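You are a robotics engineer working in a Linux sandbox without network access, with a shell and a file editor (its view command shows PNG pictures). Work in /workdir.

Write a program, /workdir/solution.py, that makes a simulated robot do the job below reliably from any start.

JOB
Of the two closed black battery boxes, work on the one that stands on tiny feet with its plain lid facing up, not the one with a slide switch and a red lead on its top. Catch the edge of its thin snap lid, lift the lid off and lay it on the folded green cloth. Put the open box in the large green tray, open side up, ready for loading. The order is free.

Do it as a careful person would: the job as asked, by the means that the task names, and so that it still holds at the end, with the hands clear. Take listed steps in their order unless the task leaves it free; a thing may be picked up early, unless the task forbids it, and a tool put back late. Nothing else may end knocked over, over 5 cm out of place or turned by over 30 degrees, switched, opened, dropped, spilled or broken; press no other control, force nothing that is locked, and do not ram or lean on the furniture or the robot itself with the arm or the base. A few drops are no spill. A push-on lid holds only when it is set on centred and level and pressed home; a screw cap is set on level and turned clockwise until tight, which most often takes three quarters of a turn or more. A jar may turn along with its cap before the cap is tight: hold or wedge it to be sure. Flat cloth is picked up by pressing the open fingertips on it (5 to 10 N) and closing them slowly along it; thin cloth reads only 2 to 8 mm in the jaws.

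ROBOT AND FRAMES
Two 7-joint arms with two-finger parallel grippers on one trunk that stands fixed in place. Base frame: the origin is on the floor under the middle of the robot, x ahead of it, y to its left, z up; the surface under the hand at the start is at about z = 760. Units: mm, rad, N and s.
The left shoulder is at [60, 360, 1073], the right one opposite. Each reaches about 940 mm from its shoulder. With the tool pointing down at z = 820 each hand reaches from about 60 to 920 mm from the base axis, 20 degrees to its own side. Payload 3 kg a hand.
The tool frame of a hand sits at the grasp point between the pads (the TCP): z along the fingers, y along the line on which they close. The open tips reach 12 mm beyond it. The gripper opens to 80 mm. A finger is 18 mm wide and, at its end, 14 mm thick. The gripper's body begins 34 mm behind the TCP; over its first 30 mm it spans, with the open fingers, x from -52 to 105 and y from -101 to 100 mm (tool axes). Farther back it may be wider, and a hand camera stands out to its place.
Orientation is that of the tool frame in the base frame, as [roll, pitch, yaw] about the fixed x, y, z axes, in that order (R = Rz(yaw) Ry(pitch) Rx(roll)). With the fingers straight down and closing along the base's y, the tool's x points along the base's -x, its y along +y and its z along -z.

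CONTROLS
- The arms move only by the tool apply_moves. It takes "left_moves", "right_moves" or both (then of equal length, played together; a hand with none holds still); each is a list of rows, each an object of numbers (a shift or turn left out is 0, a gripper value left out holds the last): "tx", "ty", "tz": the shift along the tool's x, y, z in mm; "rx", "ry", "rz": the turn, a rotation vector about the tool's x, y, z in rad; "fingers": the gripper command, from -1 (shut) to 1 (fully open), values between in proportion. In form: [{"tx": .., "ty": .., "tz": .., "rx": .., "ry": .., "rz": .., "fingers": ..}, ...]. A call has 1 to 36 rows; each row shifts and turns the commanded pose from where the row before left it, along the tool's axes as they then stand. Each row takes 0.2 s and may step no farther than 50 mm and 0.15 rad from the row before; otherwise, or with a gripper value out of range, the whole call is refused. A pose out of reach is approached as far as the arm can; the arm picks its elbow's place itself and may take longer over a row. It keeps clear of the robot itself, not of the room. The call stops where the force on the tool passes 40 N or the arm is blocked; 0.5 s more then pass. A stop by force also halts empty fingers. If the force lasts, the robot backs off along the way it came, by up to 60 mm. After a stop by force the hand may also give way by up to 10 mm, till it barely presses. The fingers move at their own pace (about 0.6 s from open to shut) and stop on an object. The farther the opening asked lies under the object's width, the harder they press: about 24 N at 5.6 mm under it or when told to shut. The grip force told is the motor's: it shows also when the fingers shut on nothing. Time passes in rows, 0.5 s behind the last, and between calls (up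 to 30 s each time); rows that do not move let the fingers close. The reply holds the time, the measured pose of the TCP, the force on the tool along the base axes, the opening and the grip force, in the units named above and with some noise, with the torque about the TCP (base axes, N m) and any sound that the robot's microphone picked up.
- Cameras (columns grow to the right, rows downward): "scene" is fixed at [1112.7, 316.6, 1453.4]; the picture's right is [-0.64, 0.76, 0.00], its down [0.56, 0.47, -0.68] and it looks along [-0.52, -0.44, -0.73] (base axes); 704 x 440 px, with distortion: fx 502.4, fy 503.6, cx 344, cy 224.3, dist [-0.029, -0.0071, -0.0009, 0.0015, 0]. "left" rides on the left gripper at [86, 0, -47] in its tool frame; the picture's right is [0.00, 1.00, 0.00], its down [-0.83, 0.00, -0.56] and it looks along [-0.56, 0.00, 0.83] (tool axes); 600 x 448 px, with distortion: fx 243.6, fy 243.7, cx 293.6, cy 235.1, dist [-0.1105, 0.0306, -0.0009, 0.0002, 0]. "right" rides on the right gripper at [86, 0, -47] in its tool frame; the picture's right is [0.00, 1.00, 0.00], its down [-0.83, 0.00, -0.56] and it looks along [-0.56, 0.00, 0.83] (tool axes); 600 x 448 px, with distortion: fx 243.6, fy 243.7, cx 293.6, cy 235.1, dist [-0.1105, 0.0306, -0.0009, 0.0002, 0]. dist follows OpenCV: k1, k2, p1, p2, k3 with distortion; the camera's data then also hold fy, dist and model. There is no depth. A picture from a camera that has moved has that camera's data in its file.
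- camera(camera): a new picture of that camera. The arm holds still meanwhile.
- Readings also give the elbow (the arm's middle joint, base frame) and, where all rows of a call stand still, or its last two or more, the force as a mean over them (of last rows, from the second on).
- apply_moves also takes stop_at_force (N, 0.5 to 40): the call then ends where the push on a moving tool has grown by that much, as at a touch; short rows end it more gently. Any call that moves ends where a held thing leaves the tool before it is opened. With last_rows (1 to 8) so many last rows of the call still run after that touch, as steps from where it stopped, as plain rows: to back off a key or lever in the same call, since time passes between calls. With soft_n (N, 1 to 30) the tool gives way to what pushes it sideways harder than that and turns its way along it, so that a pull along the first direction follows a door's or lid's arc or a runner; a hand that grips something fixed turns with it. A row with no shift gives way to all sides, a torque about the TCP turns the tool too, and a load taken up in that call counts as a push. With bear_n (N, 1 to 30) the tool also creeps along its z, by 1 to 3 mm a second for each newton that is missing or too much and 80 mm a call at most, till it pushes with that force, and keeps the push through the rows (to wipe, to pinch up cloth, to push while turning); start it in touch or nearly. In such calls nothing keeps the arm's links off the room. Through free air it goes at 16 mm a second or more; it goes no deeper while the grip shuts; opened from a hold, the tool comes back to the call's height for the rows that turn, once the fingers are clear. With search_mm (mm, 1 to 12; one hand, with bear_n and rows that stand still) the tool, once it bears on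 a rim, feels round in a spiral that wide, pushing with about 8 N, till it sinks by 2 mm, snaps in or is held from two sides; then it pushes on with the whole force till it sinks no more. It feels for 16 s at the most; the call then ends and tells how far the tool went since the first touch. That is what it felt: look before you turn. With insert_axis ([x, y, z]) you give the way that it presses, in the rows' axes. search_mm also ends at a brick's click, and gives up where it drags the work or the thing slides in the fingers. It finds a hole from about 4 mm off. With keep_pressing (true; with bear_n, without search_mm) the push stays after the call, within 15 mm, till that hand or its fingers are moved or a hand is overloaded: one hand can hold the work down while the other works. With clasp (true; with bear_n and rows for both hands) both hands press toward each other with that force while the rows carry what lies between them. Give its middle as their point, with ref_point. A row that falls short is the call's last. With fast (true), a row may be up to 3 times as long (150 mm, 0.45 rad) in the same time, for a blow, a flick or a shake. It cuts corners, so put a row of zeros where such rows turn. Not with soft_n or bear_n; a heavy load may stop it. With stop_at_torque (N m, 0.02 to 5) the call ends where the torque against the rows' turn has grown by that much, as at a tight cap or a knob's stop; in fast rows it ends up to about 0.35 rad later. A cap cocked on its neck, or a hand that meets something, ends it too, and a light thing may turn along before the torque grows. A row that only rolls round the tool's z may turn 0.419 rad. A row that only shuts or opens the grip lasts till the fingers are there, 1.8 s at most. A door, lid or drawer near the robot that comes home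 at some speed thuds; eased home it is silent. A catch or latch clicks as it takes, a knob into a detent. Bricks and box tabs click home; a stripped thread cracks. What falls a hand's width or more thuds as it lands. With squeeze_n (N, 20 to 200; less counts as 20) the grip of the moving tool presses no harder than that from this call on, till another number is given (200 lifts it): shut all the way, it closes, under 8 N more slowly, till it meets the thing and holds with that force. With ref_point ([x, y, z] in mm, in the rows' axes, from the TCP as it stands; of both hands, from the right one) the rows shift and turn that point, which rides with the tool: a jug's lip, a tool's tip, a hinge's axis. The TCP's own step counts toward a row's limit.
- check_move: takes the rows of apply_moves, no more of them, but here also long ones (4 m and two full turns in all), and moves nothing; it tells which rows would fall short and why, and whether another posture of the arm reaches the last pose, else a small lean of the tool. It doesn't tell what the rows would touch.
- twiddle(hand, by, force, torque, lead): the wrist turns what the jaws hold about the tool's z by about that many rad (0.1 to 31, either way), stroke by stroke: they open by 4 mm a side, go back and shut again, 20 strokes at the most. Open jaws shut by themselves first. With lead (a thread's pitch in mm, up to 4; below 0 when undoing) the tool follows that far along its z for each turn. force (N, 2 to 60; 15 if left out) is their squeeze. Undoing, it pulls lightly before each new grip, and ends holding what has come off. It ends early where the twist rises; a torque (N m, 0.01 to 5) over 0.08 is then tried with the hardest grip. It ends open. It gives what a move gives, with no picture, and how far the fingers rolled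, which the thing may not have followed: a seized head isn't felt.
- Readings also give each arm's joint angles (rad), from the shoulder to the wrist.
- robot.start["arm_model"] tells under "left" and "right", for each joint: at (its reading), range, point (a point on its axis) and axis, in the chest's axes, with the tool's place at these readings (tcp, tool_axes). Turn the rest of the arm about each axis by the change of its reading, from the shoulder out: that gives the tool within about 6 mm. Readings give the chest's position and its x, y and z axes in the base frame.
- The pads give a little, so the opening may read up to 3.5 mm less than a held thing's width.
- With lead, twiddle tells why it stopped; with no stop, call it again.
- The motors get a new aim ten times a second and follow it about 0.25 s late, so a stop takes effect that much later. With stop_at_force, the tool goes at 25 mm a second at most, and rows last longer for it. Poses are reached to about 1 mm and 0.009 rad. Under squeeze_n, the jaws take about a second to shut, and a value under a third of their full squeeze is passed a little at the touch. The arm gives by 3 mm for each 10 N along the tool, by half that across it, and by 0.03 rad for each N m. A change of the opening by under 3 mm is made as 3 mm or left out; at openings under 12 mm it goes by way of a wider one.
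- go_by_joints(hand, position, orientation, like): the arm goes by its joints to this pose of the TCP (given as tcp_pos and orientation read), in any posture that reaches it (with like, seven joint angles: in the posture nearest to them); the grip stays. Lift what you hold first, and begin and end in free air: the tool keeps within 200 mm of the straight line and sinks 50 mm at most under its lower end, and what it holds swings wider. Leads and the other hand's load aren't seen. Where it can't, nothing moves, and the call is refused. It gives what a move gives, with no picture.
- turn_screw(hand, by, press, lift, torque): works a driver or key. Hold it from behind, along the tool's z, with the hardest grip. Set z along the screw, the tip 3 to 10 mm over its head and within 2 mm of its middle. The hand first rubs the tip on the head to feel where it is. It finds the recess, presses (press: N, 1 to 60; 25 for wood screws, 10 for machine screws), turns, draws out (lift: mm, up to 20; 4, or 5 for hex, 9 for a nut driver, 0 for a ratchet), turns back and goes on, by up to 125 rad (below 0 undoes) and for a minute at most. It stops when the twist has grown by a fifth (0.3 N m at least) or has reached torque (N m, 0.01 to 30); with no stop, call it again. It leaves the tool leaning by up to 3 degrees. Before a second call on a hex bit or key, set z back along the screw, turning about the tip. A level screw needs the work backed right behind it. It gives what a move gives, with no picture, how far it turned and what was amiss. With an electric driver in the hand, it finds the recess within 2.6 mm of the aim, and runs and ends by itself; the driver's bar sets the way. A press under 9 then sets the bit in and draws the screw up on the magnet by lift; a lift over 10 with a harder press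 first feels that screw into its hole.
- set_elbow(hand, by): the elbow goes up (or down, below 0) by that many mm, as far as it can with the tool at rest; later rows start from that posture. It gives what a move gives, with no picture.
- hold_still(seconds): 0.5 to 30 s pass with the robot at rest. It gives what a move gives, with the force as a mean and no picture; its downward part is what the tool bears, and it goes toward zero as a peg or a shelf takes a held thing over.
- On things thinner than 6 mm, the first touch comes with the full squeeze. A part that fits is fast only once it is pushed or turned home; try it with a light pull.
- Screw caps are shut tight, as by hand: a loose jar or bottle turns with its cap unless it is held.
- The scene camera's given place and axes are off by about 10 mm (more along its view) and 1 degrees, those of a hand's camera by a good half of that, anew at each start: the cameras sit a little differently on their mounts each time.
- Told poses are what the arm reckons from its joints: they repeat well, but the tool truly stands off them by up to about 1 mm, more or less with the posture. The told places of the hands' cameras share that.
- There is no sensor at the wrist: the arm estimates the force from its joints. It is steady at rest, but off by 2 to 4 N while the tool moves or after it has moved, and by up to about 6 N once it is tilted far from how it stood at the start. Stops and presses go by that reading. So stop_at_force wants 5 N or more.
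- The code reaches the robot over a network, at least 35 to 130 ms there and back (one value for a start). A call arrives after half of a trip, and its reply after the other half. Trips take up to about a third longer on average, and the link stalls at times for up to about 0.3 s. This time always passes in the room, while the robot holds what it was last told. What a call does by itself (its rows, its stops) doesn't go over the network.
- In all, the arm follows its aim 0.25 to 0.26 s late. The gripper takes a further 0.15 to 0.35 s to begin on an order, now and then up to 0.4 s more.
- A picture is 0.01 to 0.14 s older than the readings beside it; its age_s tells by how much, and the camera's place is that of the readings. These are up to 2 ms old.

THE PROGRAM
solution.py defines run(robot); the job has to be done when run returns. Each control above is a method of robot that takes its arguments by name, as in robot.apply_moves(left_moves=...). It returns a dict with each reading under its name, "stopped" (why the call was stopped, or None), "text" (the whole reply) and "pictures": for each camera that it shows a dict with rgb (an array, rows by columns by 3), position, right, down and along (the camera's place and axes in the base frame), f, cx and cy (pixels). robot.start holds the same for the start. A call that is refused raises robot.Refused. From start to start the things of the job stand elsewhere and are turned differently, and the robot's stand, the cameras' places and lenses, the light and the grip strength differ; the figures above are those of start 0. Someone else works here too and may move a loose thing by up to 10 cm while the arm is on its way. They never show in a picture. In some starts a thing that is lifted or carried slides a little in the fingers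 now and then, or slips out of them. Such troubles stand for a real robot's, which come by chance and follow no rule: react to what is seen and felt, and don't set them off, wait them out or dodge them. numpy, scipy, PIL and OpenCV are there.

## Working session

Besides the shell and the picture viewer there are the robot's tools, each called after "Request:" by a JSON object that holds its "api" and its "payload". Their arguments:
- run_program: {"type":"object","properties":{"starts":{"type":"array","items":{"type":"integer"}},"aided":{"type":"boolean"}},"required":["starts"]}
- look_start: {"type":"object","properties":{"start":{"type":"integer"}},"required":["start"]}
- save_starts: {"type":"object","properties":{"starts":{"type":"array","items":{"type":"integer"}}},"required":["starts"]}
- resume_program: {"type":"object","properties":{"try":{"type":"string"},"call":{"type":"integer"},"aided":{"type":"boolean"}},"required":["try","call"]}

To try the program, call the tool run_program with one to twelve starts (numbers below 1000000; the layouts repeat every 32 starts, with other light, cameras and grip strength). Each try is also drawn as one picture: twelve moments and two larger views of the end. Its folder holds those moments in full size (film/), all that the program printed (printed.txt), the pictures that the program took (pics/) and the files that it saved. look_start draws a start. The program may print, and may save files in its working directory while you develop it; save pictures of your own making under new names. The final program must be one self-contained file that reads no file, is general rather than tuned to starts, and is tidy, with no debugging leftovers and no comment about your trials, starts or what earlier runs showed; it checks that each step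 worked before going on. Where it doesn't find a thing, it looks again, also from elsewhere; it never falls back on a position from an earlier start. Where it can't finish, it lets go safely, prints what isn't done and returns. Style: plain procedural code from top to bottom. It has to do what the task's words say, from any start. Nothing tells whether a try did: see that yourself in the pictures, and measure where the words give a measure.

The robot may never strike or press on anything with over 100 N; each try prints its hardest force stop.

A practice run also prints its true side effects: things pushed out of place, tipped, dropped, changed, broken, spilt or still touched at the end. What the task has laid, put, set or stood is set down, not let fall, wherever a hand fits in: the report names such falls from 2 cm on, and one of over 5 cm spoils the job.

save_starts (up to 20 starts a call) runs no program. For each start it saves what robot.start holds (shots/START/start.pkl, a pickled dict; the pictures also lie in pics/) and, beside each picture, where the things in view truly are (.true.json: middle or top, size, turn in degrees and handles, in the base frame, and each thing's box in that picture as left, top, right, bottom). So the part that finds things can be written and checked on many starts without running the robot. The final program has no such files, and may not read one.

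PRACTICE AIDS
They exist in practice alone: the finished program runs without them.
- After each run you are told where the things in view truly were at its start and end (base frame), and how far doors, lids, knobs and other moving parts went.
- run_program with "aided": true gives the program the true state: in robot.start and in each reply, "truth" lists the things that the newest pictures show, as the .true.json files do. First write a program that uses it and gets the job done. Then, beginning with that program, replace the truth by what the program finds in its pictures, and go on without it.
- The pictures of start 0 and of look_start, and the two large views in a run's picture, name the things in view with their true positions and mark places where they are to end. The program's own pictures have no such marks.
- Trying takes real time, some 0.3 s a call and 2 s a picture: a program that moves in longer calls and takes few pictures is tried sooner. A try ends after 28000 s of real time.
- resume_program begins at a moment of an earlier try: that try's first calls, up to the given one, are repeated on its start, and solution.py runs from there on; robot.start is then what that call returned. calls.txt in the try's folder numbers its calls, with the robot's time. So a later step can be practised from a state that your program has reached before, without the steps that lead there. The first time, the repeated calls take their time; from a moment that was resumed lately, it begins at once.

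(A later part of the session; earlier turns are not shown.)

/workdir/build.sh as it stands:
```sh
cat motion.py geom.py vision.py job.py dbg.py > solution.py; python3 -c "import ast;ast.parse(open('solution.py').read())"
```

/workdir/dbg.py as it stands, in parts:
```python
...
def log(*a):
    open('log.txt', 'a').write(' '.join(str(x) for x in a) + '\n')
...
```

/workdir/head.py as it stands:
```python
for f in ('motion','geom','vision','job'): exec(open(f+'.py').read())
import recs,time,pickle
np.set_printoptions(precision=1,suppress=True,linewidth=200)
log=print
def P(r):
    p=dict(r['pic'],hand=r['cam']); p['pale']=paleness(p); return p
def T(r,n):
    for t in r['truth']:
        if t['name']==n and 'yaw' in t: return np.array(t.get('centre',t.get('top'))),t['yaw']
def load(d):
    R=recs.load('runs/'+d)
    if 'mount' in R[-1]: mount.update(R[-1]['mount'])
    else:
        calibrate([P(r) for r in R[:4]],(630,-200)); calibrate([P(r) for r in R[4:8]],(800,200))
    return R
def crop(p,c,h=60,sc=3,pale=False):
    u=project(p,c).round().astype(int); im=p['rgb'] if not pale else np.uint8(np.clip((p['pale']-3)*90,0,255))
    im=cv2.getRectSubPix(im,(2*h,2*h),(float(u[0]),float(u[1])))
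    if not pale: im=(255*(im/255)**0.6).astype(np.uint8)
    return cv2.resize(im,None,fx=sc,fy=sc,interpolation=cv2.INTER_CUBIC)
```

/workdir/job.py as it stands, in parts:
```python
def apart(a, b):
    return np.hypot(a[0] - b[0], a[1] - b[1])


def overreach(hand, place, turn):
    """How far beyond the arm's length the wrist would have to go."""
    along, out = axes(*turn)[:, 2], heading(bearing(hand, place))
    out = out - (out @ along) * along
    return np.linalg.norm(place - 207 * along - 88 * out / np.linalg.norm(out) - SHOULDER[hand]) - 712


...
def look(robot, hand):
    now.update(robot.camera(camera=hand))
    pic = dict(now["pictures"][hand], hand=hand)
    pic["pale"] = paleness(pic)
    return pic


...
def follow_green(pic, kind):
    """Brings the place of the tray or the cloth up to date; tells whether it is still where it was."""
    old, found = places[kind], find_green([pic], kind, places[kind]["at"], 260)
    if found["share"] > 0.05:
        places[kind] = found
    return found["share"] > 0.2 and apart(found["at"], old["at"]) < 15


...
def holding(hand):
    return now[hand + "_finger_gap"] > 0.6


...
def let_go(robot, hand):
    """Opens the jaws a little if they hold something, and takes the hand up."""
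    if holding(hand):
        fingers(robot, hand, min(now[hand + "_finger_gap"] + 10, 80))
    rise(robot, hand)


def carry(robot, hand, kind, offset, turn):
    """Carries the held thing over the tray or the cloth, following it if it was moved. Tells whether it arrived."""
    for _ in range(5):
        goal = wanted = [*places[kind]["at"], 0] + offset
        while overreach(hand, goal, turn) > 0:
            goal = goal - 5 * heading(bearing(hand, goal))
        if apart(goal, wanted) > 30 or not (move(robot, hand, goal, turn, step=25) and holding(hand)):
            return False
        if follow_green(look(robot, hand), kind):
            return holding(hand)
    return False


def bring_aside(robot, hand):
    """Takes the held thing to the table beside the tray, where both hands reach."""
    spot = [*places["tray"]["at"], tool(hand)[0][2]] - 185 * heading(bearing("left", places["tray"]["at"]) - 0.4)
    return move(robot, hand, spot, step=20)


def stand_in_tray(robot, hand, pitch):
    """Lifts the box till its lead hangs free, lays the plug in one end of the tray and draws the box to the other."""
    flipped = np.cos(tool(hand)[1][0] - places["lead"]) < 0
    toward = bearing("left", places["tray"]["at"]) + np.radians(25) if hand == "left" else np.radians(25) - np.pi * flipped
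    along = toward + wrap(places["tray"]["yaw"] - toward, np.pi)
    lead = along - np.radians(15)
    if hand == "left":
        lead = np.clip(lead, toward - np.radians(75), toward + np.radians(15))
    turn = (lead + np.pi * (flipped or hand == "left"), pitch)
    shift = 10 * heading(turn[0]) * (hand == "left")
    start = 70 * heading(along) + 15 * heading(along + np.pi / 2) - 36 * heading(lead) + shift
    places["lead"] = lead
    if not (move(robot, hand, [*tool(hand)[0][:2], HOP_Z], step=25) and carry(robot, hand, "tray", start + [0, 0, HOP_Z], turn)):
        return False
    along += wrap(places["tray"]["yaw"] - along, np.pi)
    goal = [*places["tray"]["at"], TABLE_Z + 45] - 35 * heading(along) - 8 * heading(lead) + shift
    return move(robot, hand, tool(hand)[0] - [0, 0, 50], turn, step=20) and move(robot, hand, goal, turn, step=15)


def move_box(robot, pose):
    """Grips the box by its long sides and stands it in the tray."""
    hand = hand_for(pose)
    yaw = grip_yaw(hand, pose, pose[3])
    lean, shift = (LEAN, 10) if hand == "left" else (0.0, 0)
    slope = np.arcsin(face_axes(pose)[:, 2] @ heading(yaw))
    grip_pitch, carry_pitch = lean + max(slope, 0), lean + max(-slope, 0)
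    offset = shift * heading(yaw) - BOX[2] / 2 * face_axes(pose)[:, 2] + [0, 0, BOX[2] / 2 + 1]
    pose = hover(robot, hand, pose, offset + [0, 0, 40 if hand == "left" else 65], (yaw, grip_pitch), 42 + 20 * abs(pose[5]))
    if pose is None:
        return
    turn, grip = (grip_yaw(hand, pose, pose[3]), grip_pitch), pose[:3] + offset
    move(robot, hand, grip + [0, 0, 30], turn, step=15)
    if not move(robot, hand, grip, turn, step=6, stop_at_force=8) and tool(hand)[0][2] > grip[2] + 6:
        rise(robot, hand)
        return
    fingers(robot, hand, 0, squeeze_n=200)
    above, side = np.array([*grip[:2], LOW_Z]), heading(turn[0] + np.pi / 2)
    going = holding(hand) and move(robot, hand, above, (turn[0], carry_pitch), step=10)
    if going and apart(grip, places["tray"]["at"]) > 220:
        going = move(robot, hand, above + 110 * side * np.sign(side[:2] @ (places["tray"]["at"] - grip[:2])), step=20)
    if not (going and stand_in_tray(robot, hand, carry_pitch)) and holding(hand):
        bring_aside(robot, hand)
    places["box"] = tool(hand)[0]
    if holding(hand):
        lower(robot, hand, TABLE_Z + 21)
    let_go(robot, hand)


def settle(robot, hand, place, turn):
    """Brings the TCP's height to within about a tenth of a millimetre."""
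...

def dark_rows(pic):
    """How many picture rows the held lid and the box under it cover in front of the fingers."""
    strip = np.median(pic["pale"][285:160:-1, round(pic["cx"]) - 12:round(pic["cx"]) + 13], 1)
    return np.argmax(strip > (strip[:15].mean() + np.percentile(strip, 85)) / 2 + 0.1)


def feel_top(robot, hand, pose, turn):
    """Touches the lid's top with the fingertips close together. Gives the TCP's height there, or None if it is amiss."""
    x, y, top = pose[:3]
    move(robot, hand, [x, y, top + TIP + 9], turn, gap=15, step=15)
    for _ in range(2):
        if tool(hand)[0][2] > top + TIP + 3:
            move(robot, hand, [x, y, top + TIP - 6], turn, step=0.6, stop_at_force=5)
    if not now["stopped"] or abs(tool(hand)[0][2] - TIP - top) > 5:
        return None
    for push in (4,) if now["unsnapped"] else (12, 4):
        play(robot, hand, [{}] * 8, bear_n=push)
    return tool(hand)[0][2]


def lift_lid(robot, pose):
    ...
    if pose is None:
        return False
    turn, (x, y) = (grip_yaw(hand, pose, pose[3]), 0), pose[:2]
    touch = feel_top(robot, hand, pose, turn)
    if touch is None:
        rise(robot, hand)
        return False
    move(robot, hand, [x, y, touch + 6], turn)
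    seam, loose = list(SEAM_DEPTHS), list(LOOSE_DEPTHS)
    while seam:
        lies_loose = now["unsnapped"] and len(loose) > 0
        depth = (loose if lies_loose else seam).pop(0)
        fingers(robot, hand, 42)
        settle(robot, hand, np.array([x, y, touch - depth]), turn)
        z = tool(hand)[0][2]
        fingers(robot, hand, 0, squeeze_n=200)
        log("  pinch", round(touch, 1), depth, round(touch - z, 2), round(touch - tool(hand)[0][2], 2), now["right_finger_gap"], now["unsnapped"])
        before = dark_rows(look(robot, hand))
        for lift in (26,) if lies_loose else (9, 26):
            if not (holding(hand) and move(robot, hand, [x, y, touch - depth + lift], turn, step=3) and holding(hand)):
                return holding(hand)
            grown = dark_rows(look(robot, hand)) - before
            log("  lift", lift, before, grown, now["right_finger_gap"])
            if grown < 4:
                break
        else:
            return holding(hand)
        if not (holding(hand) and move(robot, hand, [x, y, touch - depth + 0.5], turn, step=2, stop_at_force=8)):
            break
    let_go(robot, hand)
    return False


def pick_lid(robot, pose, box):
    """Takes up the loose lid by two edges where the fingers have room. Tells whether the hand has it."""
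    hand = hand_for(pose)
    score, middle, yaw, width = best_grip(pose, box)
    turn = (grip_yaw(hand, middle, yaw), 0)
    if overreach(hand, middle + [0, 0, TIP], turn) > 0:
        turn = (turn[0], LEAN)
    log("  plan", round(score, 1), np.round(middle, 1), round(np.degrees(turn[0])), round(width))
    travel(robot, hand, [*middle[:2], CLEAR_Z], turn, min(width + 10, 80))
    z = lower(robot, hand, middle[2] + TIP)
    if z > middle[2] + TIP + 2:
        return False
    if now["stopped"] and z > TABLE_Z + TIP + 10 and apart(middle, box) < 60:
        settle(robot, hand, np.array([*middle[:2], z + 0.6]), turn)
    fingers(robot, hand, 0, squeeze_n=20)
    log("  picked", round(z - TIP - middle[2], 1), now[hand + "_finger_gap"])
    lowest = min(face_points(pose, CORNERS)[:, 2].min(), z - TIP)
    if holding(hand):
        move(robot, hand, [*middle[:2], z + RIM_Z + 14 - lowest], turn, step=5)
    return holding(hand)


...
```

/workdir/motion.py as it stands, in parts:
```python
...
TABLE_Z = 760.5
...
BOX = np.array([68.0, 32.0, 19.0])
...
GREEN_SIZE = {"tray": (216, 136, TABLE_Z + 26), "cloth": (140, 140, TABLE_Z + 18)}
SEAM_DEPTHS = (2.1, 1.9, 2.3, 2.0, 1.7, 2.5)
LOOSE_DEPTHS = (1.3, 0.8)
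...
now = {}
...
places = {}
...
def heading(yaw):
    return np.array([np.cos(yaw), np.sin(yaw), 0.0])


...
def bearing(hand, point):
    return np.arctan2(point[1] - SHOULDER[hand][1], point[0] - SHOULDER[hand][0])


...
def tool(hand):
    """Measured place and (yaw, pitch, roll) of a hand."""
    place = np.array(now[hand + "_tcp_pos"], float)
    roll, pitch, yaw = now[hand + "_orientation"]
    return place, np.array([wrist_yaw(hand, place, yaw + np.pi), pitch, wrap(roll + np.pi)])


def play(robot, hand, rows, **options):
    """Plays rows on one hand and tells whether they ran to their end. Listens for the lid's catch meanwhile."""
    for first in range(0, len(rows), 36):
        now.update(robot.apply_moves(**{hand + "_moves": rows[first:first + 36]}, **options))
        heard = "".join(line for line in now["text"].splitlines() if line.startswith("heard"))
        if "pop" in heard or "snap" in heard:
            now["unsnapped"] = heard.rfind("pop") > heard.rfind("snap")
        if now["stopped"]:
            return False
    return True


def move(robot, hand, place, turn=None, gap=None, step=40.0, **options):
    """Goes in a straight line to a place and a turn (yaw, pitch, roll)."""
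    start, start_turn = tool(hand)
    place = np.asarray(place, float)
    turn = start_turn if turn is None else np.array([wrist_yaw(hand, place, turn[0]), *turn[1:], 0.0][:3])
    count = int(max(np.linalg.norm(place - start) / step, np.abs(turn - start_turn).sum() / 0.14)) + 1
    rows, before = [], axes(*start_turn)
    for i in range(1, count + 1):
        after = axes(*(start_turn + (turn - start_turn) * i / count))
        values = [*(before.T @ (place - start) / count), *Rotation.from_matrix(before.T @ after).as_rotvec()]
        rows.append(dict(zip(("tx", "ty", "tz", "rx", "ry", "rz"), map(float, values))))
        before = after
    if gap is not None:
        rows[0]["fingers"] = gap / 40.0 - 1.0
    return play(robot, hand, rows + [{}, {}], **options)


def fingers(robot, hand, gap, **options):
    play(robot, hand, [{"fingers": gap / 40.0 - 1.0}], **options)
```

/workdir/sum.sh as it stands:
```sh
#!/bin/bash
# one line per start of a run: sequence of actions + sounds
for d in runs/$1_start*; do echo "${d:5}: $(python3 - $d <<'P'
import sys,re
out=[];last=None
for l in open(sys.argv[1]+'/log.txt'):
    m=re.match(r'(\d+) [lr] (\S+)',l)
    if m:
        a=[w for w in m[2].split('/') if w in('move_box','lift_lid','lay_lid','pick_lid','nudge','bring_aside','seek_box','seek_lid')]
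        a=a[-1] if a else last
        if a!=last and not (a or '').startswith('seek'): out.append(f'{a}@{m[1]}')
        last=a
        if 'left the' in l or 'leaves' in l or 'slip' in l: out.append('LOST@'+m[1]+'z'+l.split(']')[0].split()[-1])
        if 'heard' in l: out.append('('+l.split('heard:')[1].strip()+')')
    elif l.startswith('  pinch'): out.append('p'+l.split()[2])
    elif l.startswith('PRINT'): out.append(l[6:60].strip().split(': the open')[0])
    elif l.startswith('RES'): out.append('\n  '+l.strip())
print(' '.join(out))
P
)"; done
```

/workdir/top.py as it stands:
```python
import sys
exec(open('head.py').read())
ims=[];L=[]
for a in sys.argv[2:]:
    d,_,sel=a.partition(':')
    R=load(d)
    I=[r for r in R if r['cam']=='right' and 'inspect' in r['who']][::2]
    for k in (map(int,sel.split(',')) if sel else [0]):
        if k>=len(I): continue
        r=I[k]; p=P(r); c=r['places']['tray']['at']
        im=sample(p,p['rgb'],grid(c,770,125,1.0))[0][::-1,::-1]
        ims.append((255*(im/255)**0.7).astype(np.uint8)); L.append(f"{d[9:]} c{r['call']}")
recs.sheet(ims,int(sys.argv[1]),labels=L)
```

View /workdir/pics/a.png

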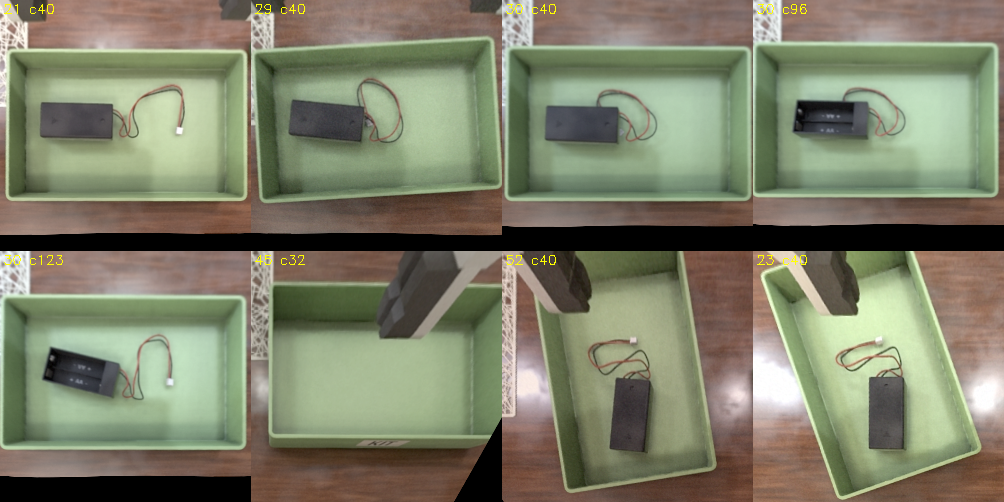

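```bash
cd /workdir && cp job.py bak/job_v2.py && python3 - <<'E'
import re
m=open('motion.py').read()
m=m.replace("SEAM_DEPTHS = (2.1, 1.9, 2.3, 2.0, 1.7, 2.5)","SEAM_DEPTHS = (2.1, 1.9, 2.3, 2.7, 3.1, 2.0, 3.4, 1.7, 2.5, 2.9, 3.8, 4.3)")
old=m[m.index("def play("):m.index("def move(")]
new='''def note(reply):
    """Keeps the newest readings, and listens for the lid's catch."""
    now.update(reply)
    heard = "".join(line for line in reply["text"].splitlines() if line.startswith("heard"))
    if "pop" in heard or "snap" in heard:
        now["unsnapped"] = heard.rfind("pop") > heard.rfind("snap")


def play(robot, hand, rows, **options):
    """Plays rows on one hand and tells whether they ran to their end."""
    for first in range(0, len(rows), 36):
        note(robot.apply_moves(**{hand + "_moves": rows[first:first + 36]}, **options))
        if now["stopped"]:
            return False
    return True


'''
m=m.replace(old,new); open('motion.py','w').write(m)
j=open('job.py').read()
j=j.replace("now.update(robot.camera(camera=hand))","note(robot.camera(camera=hand))")
old=j[j.index("def dark_rows("):j.index("def feel_top(")]
new='''def dark_rows(pic):
    """How many picture rows the held lid and the box under it cover in front of the fingers, thin leads left out."""
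    smooth, middle = cv2.medianBlur(np.uint8(np.clip(35 * pic["pale"], 0, 255)), 15) / 35, round(pic["cx"])
    strip = np.median(smooth[285:140:-1, middle - 25:middle + 26], 1)
    return np.argmax(strip > (strip[:15].mean() + np.percentile(strip, 85)) / 2 + 0.1)


'''
j=j.replace(old,new)
old=j[j.index("    seam, loose = list(SEAM_DEPTHS)"):j.index("def pick_lid(")]
new='''    seam, loose = list(SEAM_DEPTHS), list(LOOSE_DEPTHS)
    while seam:
        depth = (loose if now["unsnapped"] and loose else seam).pop(0)
        fingers(robot, hand, 42)
        settle(robot, hand, np.array([x, y, touch - depth]), turn)
        z = tool(hand)[0][2]
        fingers(robot, hand, 0, squeeze_n=200)
        log("  pinch", round(touch, 1), depth, round(touch - z, 2), round(touch - tool(hand)[0][2], 2), now["right_finger_gap"], now["unsnapped"])
        if now["right_finger_gap"] < BOX[1] - 4:
            break
        if now["unsnapped"] or not seam:
            before = dark_rows(look(robot, hand))
            if not (move(robot, hand, [x, y, touch - depth + 26], turn, step=3) and holding(hand)):
                return holding(hand)
            grown = dark_rows(look(robot, hand)) - before
            log("  lift", before, grown, now["right_finger_gap"])
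            if grown > 14:
                return True
            if not move(robot, hand, [x, y, touch - depth + 0.5], turn, step=2, stop_at_force=8):
                break
    let_go(robot, hand)
    return False


'''
j=j.replace(old,new)
old=j[j.index('    for _ in range(5):\n        goal = wanted'):j.index("def bring_aside(")]
new='''    first = places[kind]["at"]
    for _ in range(3):
        goal = wanted = [*places[kind]["at"], 0] + offset
        while overreach(hand, goal, turn) > 0:
            goal = goal - 5 * heading(bearing(hand, goal))
        if apart(goal, wanted) > 30 or apart(places[kind]["at"], first) > 140:
            return False
        if not (move(robot, hand, goal, turn, step=25) and holding(hand)):
            return False
        if follow_green(look(robot, hand), kind):
            return True
    return False


'''
j=j.replace(old,new)
old=j[j.index('    goal = [*places["tray"]["at"], TABLE_Z + 45]'):j.index("def move_box(")]
new='''    goal = [*places["tray"]["at"], TABLE_Z + 30] - 42 * heading(along) - 8 * heading(lead) + shift
    path = tool(hand)[0] - [0, 0, 50], goal + 40 * heading(along) + [0, 0, 6], goal
    return all(move(robot, hand, place, turn, step=15) for place in path)


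'''
j=j.replace(old,new)
open('job.py','w').write(j)
E
./build.sh
```

```text
(no output)
```

Request:
{"api": "run_program", "payload": {"starts": [29,30,45,25,24,26,27,28], "aided": true}}

```text
start 29: the program ran to its end; ended at 138 s after 85 calls; force stops 0; side effects: none; picture: runs/029_start29/film.png
truly, at the start (base frame, mm): footed battery box middle [814.0, 73.0, 770.0], turned -94.0 degrees; folded cleaning cloth middle [651.0, -453.0, 770.0], turned -93.0 degrees; kit tray top [607.0, -196.0, 763.0], turned 94.0 degrees; red jumper wire middle [665.0, 262.0, 762.0]; red jumper wire middle [679.0, 264.0, 762.0]; alkaline battery middle [698.0, 203.0, 768.0], turned 3.0 degrees; black jumper wire middle [670.0, 303.0, 762.0]; alkaline battery middle [698.0, 189.0, 768.0], turned 3.0 degrees; purple nine volt battery middle [697.0, 166.0, 769.0], turned -89.0 degrees; orange jumper wire middle [686.0, 304.0, 762.0]; green jumper wire middle [692.0, 308.0, 762.0]; white jumper wire middle [698.0, 303.0, 762.0]; kit tray middle [607.0, -196.0, 775.0], turned 94.0 degrees; blue jumper wire middle [705.0, 308.0, 762.0]; yellow jumper wire middle [711.0, 298.0, 762.0]; microphone board middle [747.0, 201.0, 766.0], turned -90.0 degrees
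truly, at the end (base frame, mm): footed battery box middle [606.0, -144.0, 773.0], turned 176.0 degrees; folded cleaning cloth middle [651.0, -453.0, 770.0], turned -93.0 degrees; kit tray top [606.0, -196.0, 763.0], turned 94.0 degrees; propeller middle [508.0, -616.0, 804.0], turned to 0.0 degrees (shut 0.0, open 360.0); motor module middle [500.0, -610.0, 780.0], turned -90.0 degrees; footed battery box lid middle [650.0, -450.0, 781.0], turned 174.0 degrees; lamp module middle [600.0, -610.0, 775.0], turned -90.0 degrees; red probe lead middle [699.0, 479.0, 766.0]; voltmeter module middle [700.0, -610.0, 771.0], turned -90.0 degrees; purple nine volt battery middle [697.0, 166.0, 769.0], turned -89.0 degrees; red battery lead middle [715.0, 102.0, 771.0]; black battery lead middle [717.0, 104.0, 770.0]; flat battery box middle [739.0, 127.0, 771.0], turned 86.0 degrees; kit tray middle [606.0, -196.0, 775.0], turned 94.0 degrees; table mat middle [800.0, 150.0, 761.0], turned -90.0 degrees; barrel plug middle [700.0, 53.0, 766.0], turned 95.0 degrees
truly, parts that move: propeller turns from 0 (shut) to 360 (open) degrees: 0 at the start, 0 to 0 on the way, 0 at the end; yellow button cap slides from 0 (shut) to 0 (open) mm: -0 at the start, -0 to -0 on the way, -0 at the end; flat battery box switch slides from -3 (shut) to 0 (open) mm: -0 at the start, -0 to -0 on the way, -0 at the end; red button cap slides from 0 (shut) to 0 (open) mm: -0 at the start, -0 to -0 on the way, -0 at the end; green button cap slides from 0 (shut) to 0 (open) mm: -0 at the start, -0 to -0 on the way, -0 at the end; blue button cap slides from 0 (shut) to 0 (open) mm: -0 at the start, -0 to -0 on the way, -0 at the end; white button cap slides from 0 (shut) to 0 (open) mm: -0 at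 the start, -0 to -0 on the way, -0 at the end
Done: the open box stands in the tray and its lid lies on the cloth.

start 30: the program ran to its end; ended at 140 s after 91 calls; force stops 0; side effects: none; picture: runs/029_start30/film.png
truly, at the start (base frame, mm): footed battery box middle [864.0, 73.0, 770.0], turned -94.0 degrees; folded cleaning cloth middle [660.0, -418.0, 770.0], turned -86.0 degrees; kit tray top [633.0, -190.0, 763.0], turned -90.0 degrees; kit tray middle [633.0, -190.0, 775.0], turned -90.0 degrees; red jumper wire middle [715.0, 262.0, 762.0]; red jumper wire middle [729.0, 264.0, 762.0]; black jumper wire middle [720.0, 303.0, 762.0]; alkaline battery middle [748.0, 203.0, 768.0], turned 3.0 degrees; alkaline battery middle [748.0, 189.0, 768.0], turned 3.0 degrees; purple nine volt battery middle [747.0, 166.0, 769.0], turned -89.0 degrees; orange jumper wire middle [736.0, 304.0, 762.0]; green jumper wire middle [742.0, 308.0, 762.0]; white jumper wire middle [748.0, 303.0, 762.0]; blue jumper wire middle [755.0, 308.0, 762.0]; yellow jumper wire middle [761.0, 298.0, 762.0]; red battery lead middle [765.0, 102.0, 771.0]
truly, at the end (base frame, mm): footed battery box middle [635.0, -158.0, 773.0], turned 179.0 degrees; folded cleaning cloth middle [660.0, -418.0, 770.0], turned -86.0 degrees; kit tray top [633.0, -190.0, 763.0], turned -90.0 degrees; propeller middle [558.0, -616.0, 804.0], turned to 0.0 degrees (shut 0.0, open 360.0); motor module middle [550.0, -610.0, 780.0], turned -90.0 degrees; footed battery box lid middle [660.0, -416.0, 781.0], turned 178.0 degrees; lamp module middle [650.0, -610.0, 775.0], turned -90.0 degrees; alkaline battery middle [748.0, 203.0, 768.0], turned 3.0 degrees;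 alkaline battery middle [748.0, 189.0, 768.0], turned 3.0 degrees; red probe lead middle [749.0, 479.0, 766.0]; purple nine volt battery middle [747.0, 166.0, 769.0], turned -89.0 degrees; voltmeter module middle [750.0, -610.0, 771.0], turned -90.0 degrees; microphone board middle [797.0, 200.0, 766.0], turned -90.0 degrees; black probe lead middle [749.0, 540.0, 766.0]; line sensor middle [832.0, 268.0, 765.0], turned -83.0 degrees; red probe middle [832.0, 448.0, 765.0], turned -90.0 degrees
truly, parts that move: propeller turns from 0 (shut) to 360 (open) degrees: 0 at the start, 0 to 0 on the way, 0 at the end; yellow button cap slides from 0 (shut) to 0 (open) mm: -0 at the start, -0 to -0 on the way, -0 at the end; flat battery box switch slides from -3 (shut) to 0 (open) mm: -0 at the start, -0 to -0 on the way, -0 at the end; red button cap slides from 0 (shut) to 0 (open) mm: -0 at the start, -0 to -0 on the way, -0 at the end; green button cap slides from 0 (shut) to 0 (open) mm: -0 at the start, -0 to -0 on the way, -0 at the end; blue button cap slides from 0 (shut) to 0 (open) mm: -0 at the start, -0 to -0 on the way, -0 at the end; white button cap slides from 0 (shut) to 0 (open) mm: -0 at the start, -0 to -0 on the way, -0 at the end
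Done: the open box stands in the tray and its lid lies on the cloth.

start 45: the program ran to its end; ended at 173 s after 117 calls; force stops 0; side effects: none; picture: runs/029_start45/film.png
truly, at the start (base frame, mm): footed battery box middle [864.0, 173.0, 770.0], turned -94.0 degrees; folded cleaning cloth middle [663.0, -333.0, 770.0], turned 63.0 degrees; kit tray top [633.0, -90.0, 763.0], turned -90.0 degrees; kit tray middle [633.0, -90.0, 775.0], turned -90.0 degrees; red jumper wire middle [715.0, 362.0, 762.0]; red jumper wire middle [729.0, 364.0, 762.0]; alkaline battery middle [748.0, 303.0, 768.0], turned 3.0 degrees; purple nine volt battery middle [747.0, 266.0, 769.0], turned -89.0 degrees; alkaline battery middle [748.0, 289.0, 768.0], turned 3.0 degrees; black jumper wire middle [720.0, 403.0, 762.0]; orange jumper wire middle [736.0, 404.0, 762.0]; green jumper wire middle [742.0, 408.0, 762.0]; white jumper wire middle [748.0, 403.0, 762.0]; blue jumper wire middle [755.0, 408.0, 762.0]; red battery lead middle [765.0, 202.0, 771.0]; yellow jumper wire middle [761.0, 398.0, 762.0]
truly, at the end (base frame, mm): footed battery box middle [634.0, -38.0, 772.0], turned 180.0 degrees; folded cleaning cloth middle [663.0, -333.0, 770.0], turned 63.0 degrees; kit tray top [633.0, -90.0, 763.0], turned -90.0 degrees; propeller middle [558.0, -516.0, 804.0], turned to 0.0 degrees (shut 0.0, open 360.0); motor module middle [550.0, -510.0, 780.0], turned -90.0 degrees; lamp module middle [650.0, -510.0, 775.0], turned -90.0 degrees; alkaline battery middle [748.0, 303.0, 768.0], turned 3.0 degrees; alkaline battery middle [748.0, 289.0, 768.0], turned 3.0 degrees; purple nine volt battery middle [747.0, 266.0, 769.0], turned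 -89.0 degrees; footed battery box lid middle [655.0, -329.0, 781.0], turned -179.0 degrees; voltmeter module middle [750.0, -510.0, 771.0], turned -90.0 degrees; red battery lead middle [765.0, 202.0, 771.0]; black battery lead middle [767.0, 204.0, 770.0]; microphone board middle [797.0, 300.0, 766.0], turned -90.0 degrees; barrel plug middle [750.0, 153.0, 766.0], turned 107.0 degrees; flat battery box middle [789.0, 227.0, 771.0], turned 86.0 degrees
truly, parts that move: red button cap slides from 0 (shut) to 0 (open) mm: -0 at the start, -0 to -0 on the way, -0 at the end; green button cap slides from 0 (shut) to 0 (open) mm: -0 at the start, -0 to -0 on the way, -0 at the end; blue button cap slides from 0 (shut) to 0 (open) mm: -0 at the start, -0 to -0 on the way, -0 at the end; white button cap slides from 0 (shut) to 0 (open) mm: -0 at the start, -0 to -0 on the way, -0 at the end; propeller turns from 0 (shut) to 360 (open) degrees: 0 at the start, 0 to 0 on the way, 0 at the end; yellow button cap slides from 0 (shut) to 0 (open) mm: -0 at the start, -0 to -0 on the way, -0 at the end; flat battery box switch slides from -3 (shut) to 0 (open) mm: -0 at the start, -0 to -0 on the way, -0 at the end
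Done: the open box stands in the tray and its lid lies on the cloth.

start 25: the program ran to its end; ended at 159 s after 97 calls; force stops 0; side effects: none; picture: runs/029_start25/film.png
truly, at the start (base frame, mm): footed battery box middle [814.0, 123.0, 770.0], turned -94.0 degrees; folded cleaning cloth middle [653.0, -385.0, 770.0], turned -62.0 degrees; kit tray top [617.0, -128.0, 763.0], turned -109.0 degrees; kit tray middle [617.0, -128.0, 775.0], turned -109.0 degrees; purple nine volt battery middle [697.0, 216.0, 769.0], turned -89.0 degrees; alkaline battery middle [698.0, 239.0, 768.0], turned 3.0 degrees; alkaline battery middle [698.0, 253.0, 768.0], turned 3.0 degrees; red jumper wire middle [665.0, 312.0, 762.0]; red jumper wire middle [679.0, 314.0, 762.0]; red battery lead middle [715.0, 152.0, 771.0]; black battery lead middle [717.0, 154.0, 770.0]; black jumper wire middle [670.0, 353.0, 762.0]; flat battery box middle [739.0, 177.0, 771.0], turned 86.0 degrees; microphone board middle [747.0, 251.0, 766.0], turned -90.0 degrees; flat battery box lid middle [739.0, 177.0, 762.0], turned 86.0 degrees; orange jumper wire middle [686.0, 354.0, 762.0]
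truly, at the end (base frame, mm): footed battery box middle [593.0, -181.0, 771.0], turned -100.0 degrees; folded cleaning cloth middle [653.0, -385.0, 770.0], turned -62.0 degrees; kit tray top [617.0, -129.0, 763.0], turned -109.0 degrees; propeller middle [508.0, -566.0, 804.0], turned to 0.0 degrees (shut 0.0, open 360.0); motor module middle [500.0, -560.0, 780.0], turned -90.0 degrees; lamp module middle [600.0, -560.0, 775.0], turned -90.0 degrees; red jumper wire middle [665.0, 312.0, 762.0]; red jumper pin middle [652.0, 277.0, 763.0], turned 162.0 degrees; red jumper wire middle [679.0, 314.0, 762.0]; red jumper pin middle [666.0, 251.0, 763.0], turned -80.0 degrees; alkaline battery middle [698.0, 253.0, 768.0], turned 3.0 degrees; footed battery box lid middle [653.0, -382.0, 781.0], turned -100.0 degrees; alkaline battery middle [698.0, 239.0, 768.0], turned 3.0 degrees; purple nine volt battery middle [697.0, 216.0, 769.0], turned -89.0 degrees; voltmeter module middle [700.0, -560.0, 771.0], turned -90.0 degrees; microphone board middle [747.0, 251.0, 766.0], turned -90.0 degrees
truly, parts that move: red button cap slides from 0 (shut) to 0 (open) mm: -0 at the start, -0 to -0 on the way, -0 at the end; green button cap slides from 0 (shut) to 0 (open) mm: -0 at the start, -0 to -0 on the way, -0 at the end; blue button cap slides from 0 (shut) to 0 (open) mm: -0 at the start, -0 to -0 on the way, -0 at the end; white button cap slides from 0 (shut) to 0 (open) mm: -0 at the start, -0 to -0 on the way, -0 at the end; propeller turns from 0 (shut) to 360 (open) degrees: 0 at the start, 0 to 0 on the way, 0 at the end; yellow button cap slides from 0 (shut) to 0 (open) mm: -0 at the start, -0 to -0 on the way, -0 at the end; flat battery box switch slides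 from -3 (shut) to 0 (open) mm: -0 at the start, -0 to -0 on the way, -0 at the end
Done: the open box stands in the tray and its lid lies on the cloth.

start 24: the program ran to its end; ended at 124 s after 79 calls; force stops 0; side effects: none; picture: runs/029_start24/film.png
truly, at the start (base frame, mm): footed battery box middle [814.0, 123.0, 770.0], turned -94.0 degrees; folded cleaning cloth middle [583.0, -399.0, 770.0], turned -171.0 degrees; kit tray top [698.0, -115.0, 763.0], turned -172.0 degrees; kit tray middle [698.0, -115.0, 775.0], turned -172.0 degrees; purple nine volt battery middle [697.0, 216.0, 769.0], turned -89.0 degrees; alkaline battery middle [698.0, 239.0, 768.0], turned 3.0 degrees; alkaline battery middle [698.0, 253.0, 768.0], turned 3.0 degrees; red battery lead middle [715.0, 152.0, 771.0]; black battery lead middle [717.0, 154.0, 770.0]; barrel plug middle [700.0, 103.0, 766.0], turned 115.0 degrees; flat battery box middle [739.0, 177.0, 771.0], turned 86.0 degrees; red jumper wire middle [665.0, 312.0, 762.0]; flat battery box lid middle [739.0, 177.0, 762.0], turned 86.0 degrees; orange jumper pin middle [687.0, 306.0, 763.0], turned -91.0 degrees; red jumper wire middle [679.0, 314.0, 762.0]; yellow jumper pin middle [709.0, 295.0, 763.0], turned -73.0 degrees
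truly, at the end (base frame, mm): footed battery box middle [649.0, -117.0, 773.0], turned -98.0 degrees; folded cleaning cloth middle [583.0, -399.0, 770.0], turned -171.0 degrees; kit tray top [698.0, -115.0, 763.0], turned -172.0 degrees; propeller middle [508.0, -566.0, 804.0], turned to 0.0 degrees (shut 0.0, open 360.0); motor module middle [500.0, -560.0, 780.0], turned -90.0 degrees; lamp module middle [600.0, -560.0, 775.0], turned -90.0 degrees; footed battery box lid middle [584.0, -397.0, 781.0], turned -98.0 degrees; red jumper wire middle [665.0, 312.0, 762.0]; red jumper pin middle [652.0, 277.0, 763.0], turned 162.0 degrees; black jumper wire middle [670.0, 353.0, 762.0]; red jumper wire middle [679.0, 314.0, 762.0]; red jumper pin middle [666.0, 251.0, 763.0], turned -80.0 degrees; orange jumper pin middle [687.0, 306.0, 763.0], turned -91.0 degrees; orange jumper wire middle [686.0, 354.0, 762.0]; green jumper pin middle [692.0, 312.0, 763.0], turned -82.0 degrees; green jumper wire middle [692.0, 358.0, 762.0]
truly, parts that move: red button cap slides from 0 (shut) to 0 (open) mm: -0 at the start, -0 to -0 on the way, -0 at the end; green button cap slides from 0 (shut) to 0 (open) mm: -0 at the start, -0 to -0 on the way, -0 at the end; blue button cap slides from 0 (shut) to 0 (open) mm: -0 at the start, -0 to -0 on the way, -0 at the end; propeller turns from 0 (shut) to 360 (open) degrees: 0 at the start, 0 to 0 on the way, 0 at the end; yellow button cap slides from 0 (shut) to 0 (open) mm: -0 at the start, -0 to -0 on the way, -0 at the end; flat battery box switch slides from -3 (shut) to 0 (open) mm: -0 at the start, -0 to -0 on the way, -0 at the end; white button cap slides from 0 (shut) to 0 (open) mm: -0 at the start, -0 to -0 on the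 way, -0 at the end
Done: the open box stands in the tray and its lid lies on the cloth.

start 26: the program ran to its end; ended at 143 s after 94 calls; force stops 0; side effects: none; picture: runs/029_start26/film.png
truly, at the start (base frame, mm): footed battery box middle [814.0, 123.0, 770.0], turned -94.0 degrees; folded cleaning cloth middle [644.0, -377.0, 770.0], turned 126.0 degrees; kit tray top [697.0, -132.0, 762.0], turned -16.0 degrees; purple nine volt battery middle [697.0, 216.0, 769.0], turned -89.0 degrees; red jumper pin middle [666.0, 251.0, 763.0], turned -80.0 degrees; alkaline battery middle [698.0, 239.0, 768.0], turned 3.0 degrees; alkaline battery middle [698.0, 253.0, 768.0], turned 3.0 degrees; red battery lead middle [715.0, 152.0, 771.0]; black battery lead middle [717.0, 154.0, 770.0]; barrel plug middle [700.0, 103.0, 766.0], turned 123.0 degrees; flat battery box middle [739.0, 177.0, 771.0], turned 86.0 degrees; red jumper wire middle [665.0, 312.0, 762.0]; flat battery box lid middle [739.0, 177.0, 762.0], turned 86.0 degrees; red jumper wire middle [679.0, 314.0, 762.0]; nine volt holder middle [734.0, 125.0, 771.0], turned -99.0 degrees; microphone board middle [747.0, 251.0, 766.0], turned -90.0 degrees
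truly, at the end (base frame, mm): footed battery box middle [652.0, -112.0, 772.0], turned -118.0 degrees; folded cleaning cloth middle [644.0, -377.0, 770.0], turned 126.0 degrees; kit tray top [697.0, -132.0, 762.0], turned -16.0 degrees; propeller middle [508.0, -566.0, 804.0], turned to 0.0 degrees (shut 0.0, open 360.0); motor module middle [500.0, -560.0, 780.0], turned -90.0 degrees; lamp module middle [600.0, -560.0, 775.0], turned -90.0 degrees; red jumper wire middle [665.0, 312.0, 762.0]; red jumper pin middle [652.0, 277.0, 763.0], turned 162.0 degrees; red jumper wire middle [679.0, 314.0, 762.0]; red jumper pin middle [666.0, 251.0, 763.0], turned -80.0 degrees; orange jumper wire middle [686.0, 354.0, 762.0]; green jumper wire middle [692.0, 358.0, 762.0]; blue jumper pin middle [701.0, 312.0, 763.0], turned -77.0 degrees; white jumper wire middle [698.0, 353.0, 762.0]; footed battery box lid middle [639.0, -373.0, 781.0], turned -120.0 degrees; alkaline battery middle [698.0, 253.0, 768.0], turned 3.0 degrees
truly, parts that move: propeller turns from 0 (shut) to 360 (open) degrees: 0 at the start, 0 to 0 on the way, 0 at the end; yellow button cap slides from 0 (shut) to 0 (open) mm: -0 at the start, -0 to -0 on the way, -0 at the end; flat battery box switch slides from -3 (shut) to 0 (open) mm: -0 at the start, -0 to -0 on the way, -0 at the end; red button cap slides from 0 (shut) to 0 (open) mm: -0 at the start, -0 to -0 on the way, -0 at the end; blue button cap slides from 0 (shut) to 0 (open) mm: -0 at the start, -0 to -0 on the way, -0 at the end; green button cap slides from 0 (shut) to 0 (open) mm: -0 at the start, -0 to -0 on the way, -0 at the end; white button cap slides from 0 (shut) to 0 (open) mm: -0 at the start, -0 to -0 on the way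, -0 at the end
Done: the open box stands in the tray and its lid lies on the cloth.

start 27: the program ran to its end; ended at 123 s after 78 calls; force stops 0; side effects: none; picture: runs/029_start27/film.png
truly, at the start (base frame, mm): footed battery box middle [864.0, 123.0, 770.0], turned -94.0 degrees; folded cleaning cloth middle [684.0, -391.0, 770.0], turned -101.0 degrees; kit tray top [756.0, -136.0, 763.0], turned -21.0 degrees; red jumper wire middle [715.0, 312.0, 762.0]; alkaline battery middle [748.0, 253.0, 768.0], turned 3.0 degrees; alkaline battery middle [748.0, 239.0, 768.0], turned 3.0 degrees; red jumper wire middle [729.0, 314.0, 762.0]; purple nine volt battery middle [747.0, 216.0, 769.0], turned -89.0 degrees; black jumper wire middle [720.0, 353.0, 762.0]; orange jumper wire middle [736.0, 354.0, 762.0]; green jumper wire middle [742.0, 358.0, 762.0]; white jumper wire middle [748.0, 354.0, 762.0]; yellow jumper wire middle [761.0, 349.0, 762.0]; blue jumper wire middle [755.0, 358.0, 762.0]; red battery lead middle [765.0, 152.0, 771.0]; microphone board middle [797.0, 251.0, 766.0], turned -90.0 degrees
truly, at the end (base frame, mm): footed battery box middle [711.0, -115.0, 771.0], turned -127.0 degrees; folded cleaning cloth middle [684.0, -391.0, 770.0], turned -101.0 degrees; kit tray top [756.0, -136.0, 763.0], turned -21.0 degrees; propeller middle [558.0, -566.0, 804.0], turned to 0.0 degrees (shut 0.0, open 360.0); motor module middle [550.0, -560.0, 780.0], turned -90.0 degrees; lamp module middle [650.0, -560.0, 775.0], turned -90.0 degrees; red jumper wire middle [715.0, 312.0, 762.0]; black jumper wire middle [720.0, 353.0, 762.0]; red jumper wire middle [729.0, 314.0, 762.0]; footed battery box lid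 middle [683.0, -391.0, 781.0], turned -127.0 degrees; orange jumper wire middle [736.0, 354.0, 762.0]; green jumper wire middle [742.0, 358.0, 762.0]; white jumper wire middle [748.0, 354.0, 762.0]; alkaline battery middle [748.0, 253.0, 768.0], turned 3.0 degrees; blue jumper wire middle [755.0, 358.0, 762.0]; yellow jumper pin middle [759.0, 295.0, 763.0], turned -73.0 degrees
truly, parts that move: propeller turns from 0 (shut) to 360 (open) degrees: 0 at the start, 0 to 0 on the way, 0 at the end; yellow button cap slides from 0 (shut) to 0 (open) mm: -0 at the start, -0 to -0 on the way, -0 at the end; flat battery box switch slides from -3 (shut) to 0 (open) mm: -0 at the start, -0 to -0 on the way, -0 at the end; red button cap slides from 0 (shut) to 0 (open) mm: -0 at the start, -0 to -0 on the way, -0 at the end; blue button cap slides from 0 (shut) to 0 (open) mm: -0 at the start, -0 to -0 on the way, -0 at the end; green button cap slides from 0 (shut) to 0 (open) mm: -0 at the start, -0 to -0 on the way, -0 at the end; white button cap slides from 0 (shut) to 0 (open) mm: -0 at the start, -0 to -0 on the way, -0 at the end
Done: the open box stands in the tray and its lid lies on the cloth.

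start 28: the program ran to its end; ended at 381 s after 267 calls; force stops 0; side effects: none; picture: runs/029_start28/film.png
truly, at the start (base frame, mm): footed battery box middle [864.0, 73.0, 770.0], turned -94.0 degrees; folded cleaning cloth middle [656.0, -447.0, 770.0], turned -116.0 degrees; kit tray top [689.0, -171.0, 763.0], turned -27.0 degrees; red jumper pin middle [702.0, 227.0, 763.0], turned 162.0 degrees; red jumper wire middle [715.0, 262.0, 762.0]; red jumper wire middle [729.0, 264.0, 762.0]; alkaline battery middle [748.0, 203.0, 768.0], turned 3.0 degrees; alkaline battery middle [748.0, 189.0, 768.0], turned 3.0 degrees; purple nine volt battery middle [747.0, 166.0, 769.0], turned -89.0 degrees; black jumper wire middle [720.0, 303.0, 762.0]; orange jumper wire middle [736.0, 304.0, 762.0]; green jumper wire middle [742.0, 308.0, 762.0]; white jumper wire middle [748.0, 303.0, 762.0]; blue jumper wire middle [755.0, 308.0, 762.0]; kit tray middle [689.0, -171.0, 775.0], turned -27.0 degrees; yellow jumper wire middle [761.0, 298.0, 762.0]
truly, at the end (base frame, mm): footed battery box middle [648.0, -150.0, 772.0], turned -130.0 degrees; folded cleaning cloth middle [656.0, -447.0, 770.0], turned -116.0 degrees; kit tray top [689.0, -171.0, 763.0], turned -27.0 degrees; propeller middle [558.0, -616.0, 804.0], turned to 0.0 degrees (shut 0.0, open 360.0); motor module middle [550.0, -610.0, 780.0], turned -90.0 degrees; footed battery box lid middle [657.0, -445.0, 781.0], turned -130.0 degrees; lamp module middle [650.0, -610.0, 775.0], turned -90.0 degrees; red jumper wire middle [715.0, 262.0, 762.0]; red jumper pin middle [702.0, 227.0, 763.0], turned 162.0 degrees; red jumper wire middle [729.0, 264.0, 762.0];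 yellow jumper wire middle [761.0, 298.0, 762.0]; yellow jumper pin middle [759.0, 245.0, 763.0], turned -73.0 degrees; alkaline battery middle [748.0, 203.0, 768.0], turned 3.0 degrees; alkaline battery middle [748.0, 189.0, 768.0], turned 3.0 degrees; red probe lead middle [749.0, 479.0, 766.0]; purple nine volt battery middle [747.0, 166.0, 769.0], turned -89.0 degrees
truly, parts that move: propeller turns from 0 (shut) to 360 (open) degrees: 0 at the start, 0 to 0 on the way, 0 at the end; yellow button cap slides from 0 (shut) to 0 (open) mm: -0 at the start, -0 to -0 on the way, -0 at the end; flat battery box switch slides from -3 (shut) to 0 (open) mm: -0 at the start, -0 to -0 on the way, -0 at the end; red button cap slides from 0 (shut) to 0 (open) mm: -0 at the start, -0 to -0 on the way, -0 at the end; green button cap slides from 0 (shut) to 0 (open) mm: -0 at the start, -0 to -0 on the way, -0 at the end; blue button cap slides from 0 (shut) to 0 (open) mm: -0 at the start, -0 to -0 on the way, -0 at the end; white button cap slides from 0 (shut) to 0 (open) mm: -0 at the start, -0 to -0 on the way, -0 at the end
Done: the open box stands in the tray and its lid lies on the cloth.
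```

```bash
cd /workdir; n=$(ls runs | tail -1 | cut -c1-3); ./sum.sh $n; python3 top.py 4 $(ls runs | grep ^$n)
```

```text
029_start24: move_box@22 lift_lid@46 (pop) p2.1 lay_lid@60 Done
029_start25: move_box@22 lift_lid@46 p2.1 lift_lid@64 (pop) p2.1 lay_lid@78 Done
029_start26: move_box@22 (pop) (snap) lift_lid@46 p2.1 (pop) p1.9 lay_lid@75 Done
029_start27: move_box@22 (pop) (snap) lift_lid@46 (pop) p2.1 lay_lid@59 Done
029_start28: move_box@22 (pop) (snap) lift_lid@46 (pop) p2.1 p1.3 p0.8 p1.9 p2.3 p2.7 p3.1 p2.0 p3.4 p1.7 p2.5 p2.9 p3.8 p4.3 lift_lid@232 p1.3 lay_lid@248 Done
029_start29: move_box@22 (pop) lift_lid@47 p1.3 lay_lid@66 Done
029_start30: move_box@22 (pop) (snap) lift_lid@46 p2.1 (pop) p1.9 lay_lid@72 Done
029_start45: move_box@22 (pop) lift_lid@46 (snap) p2.1 p1.9 p2.3 p2.7 (pop) p3.1 p1.3 lay_lid@98 Done
```

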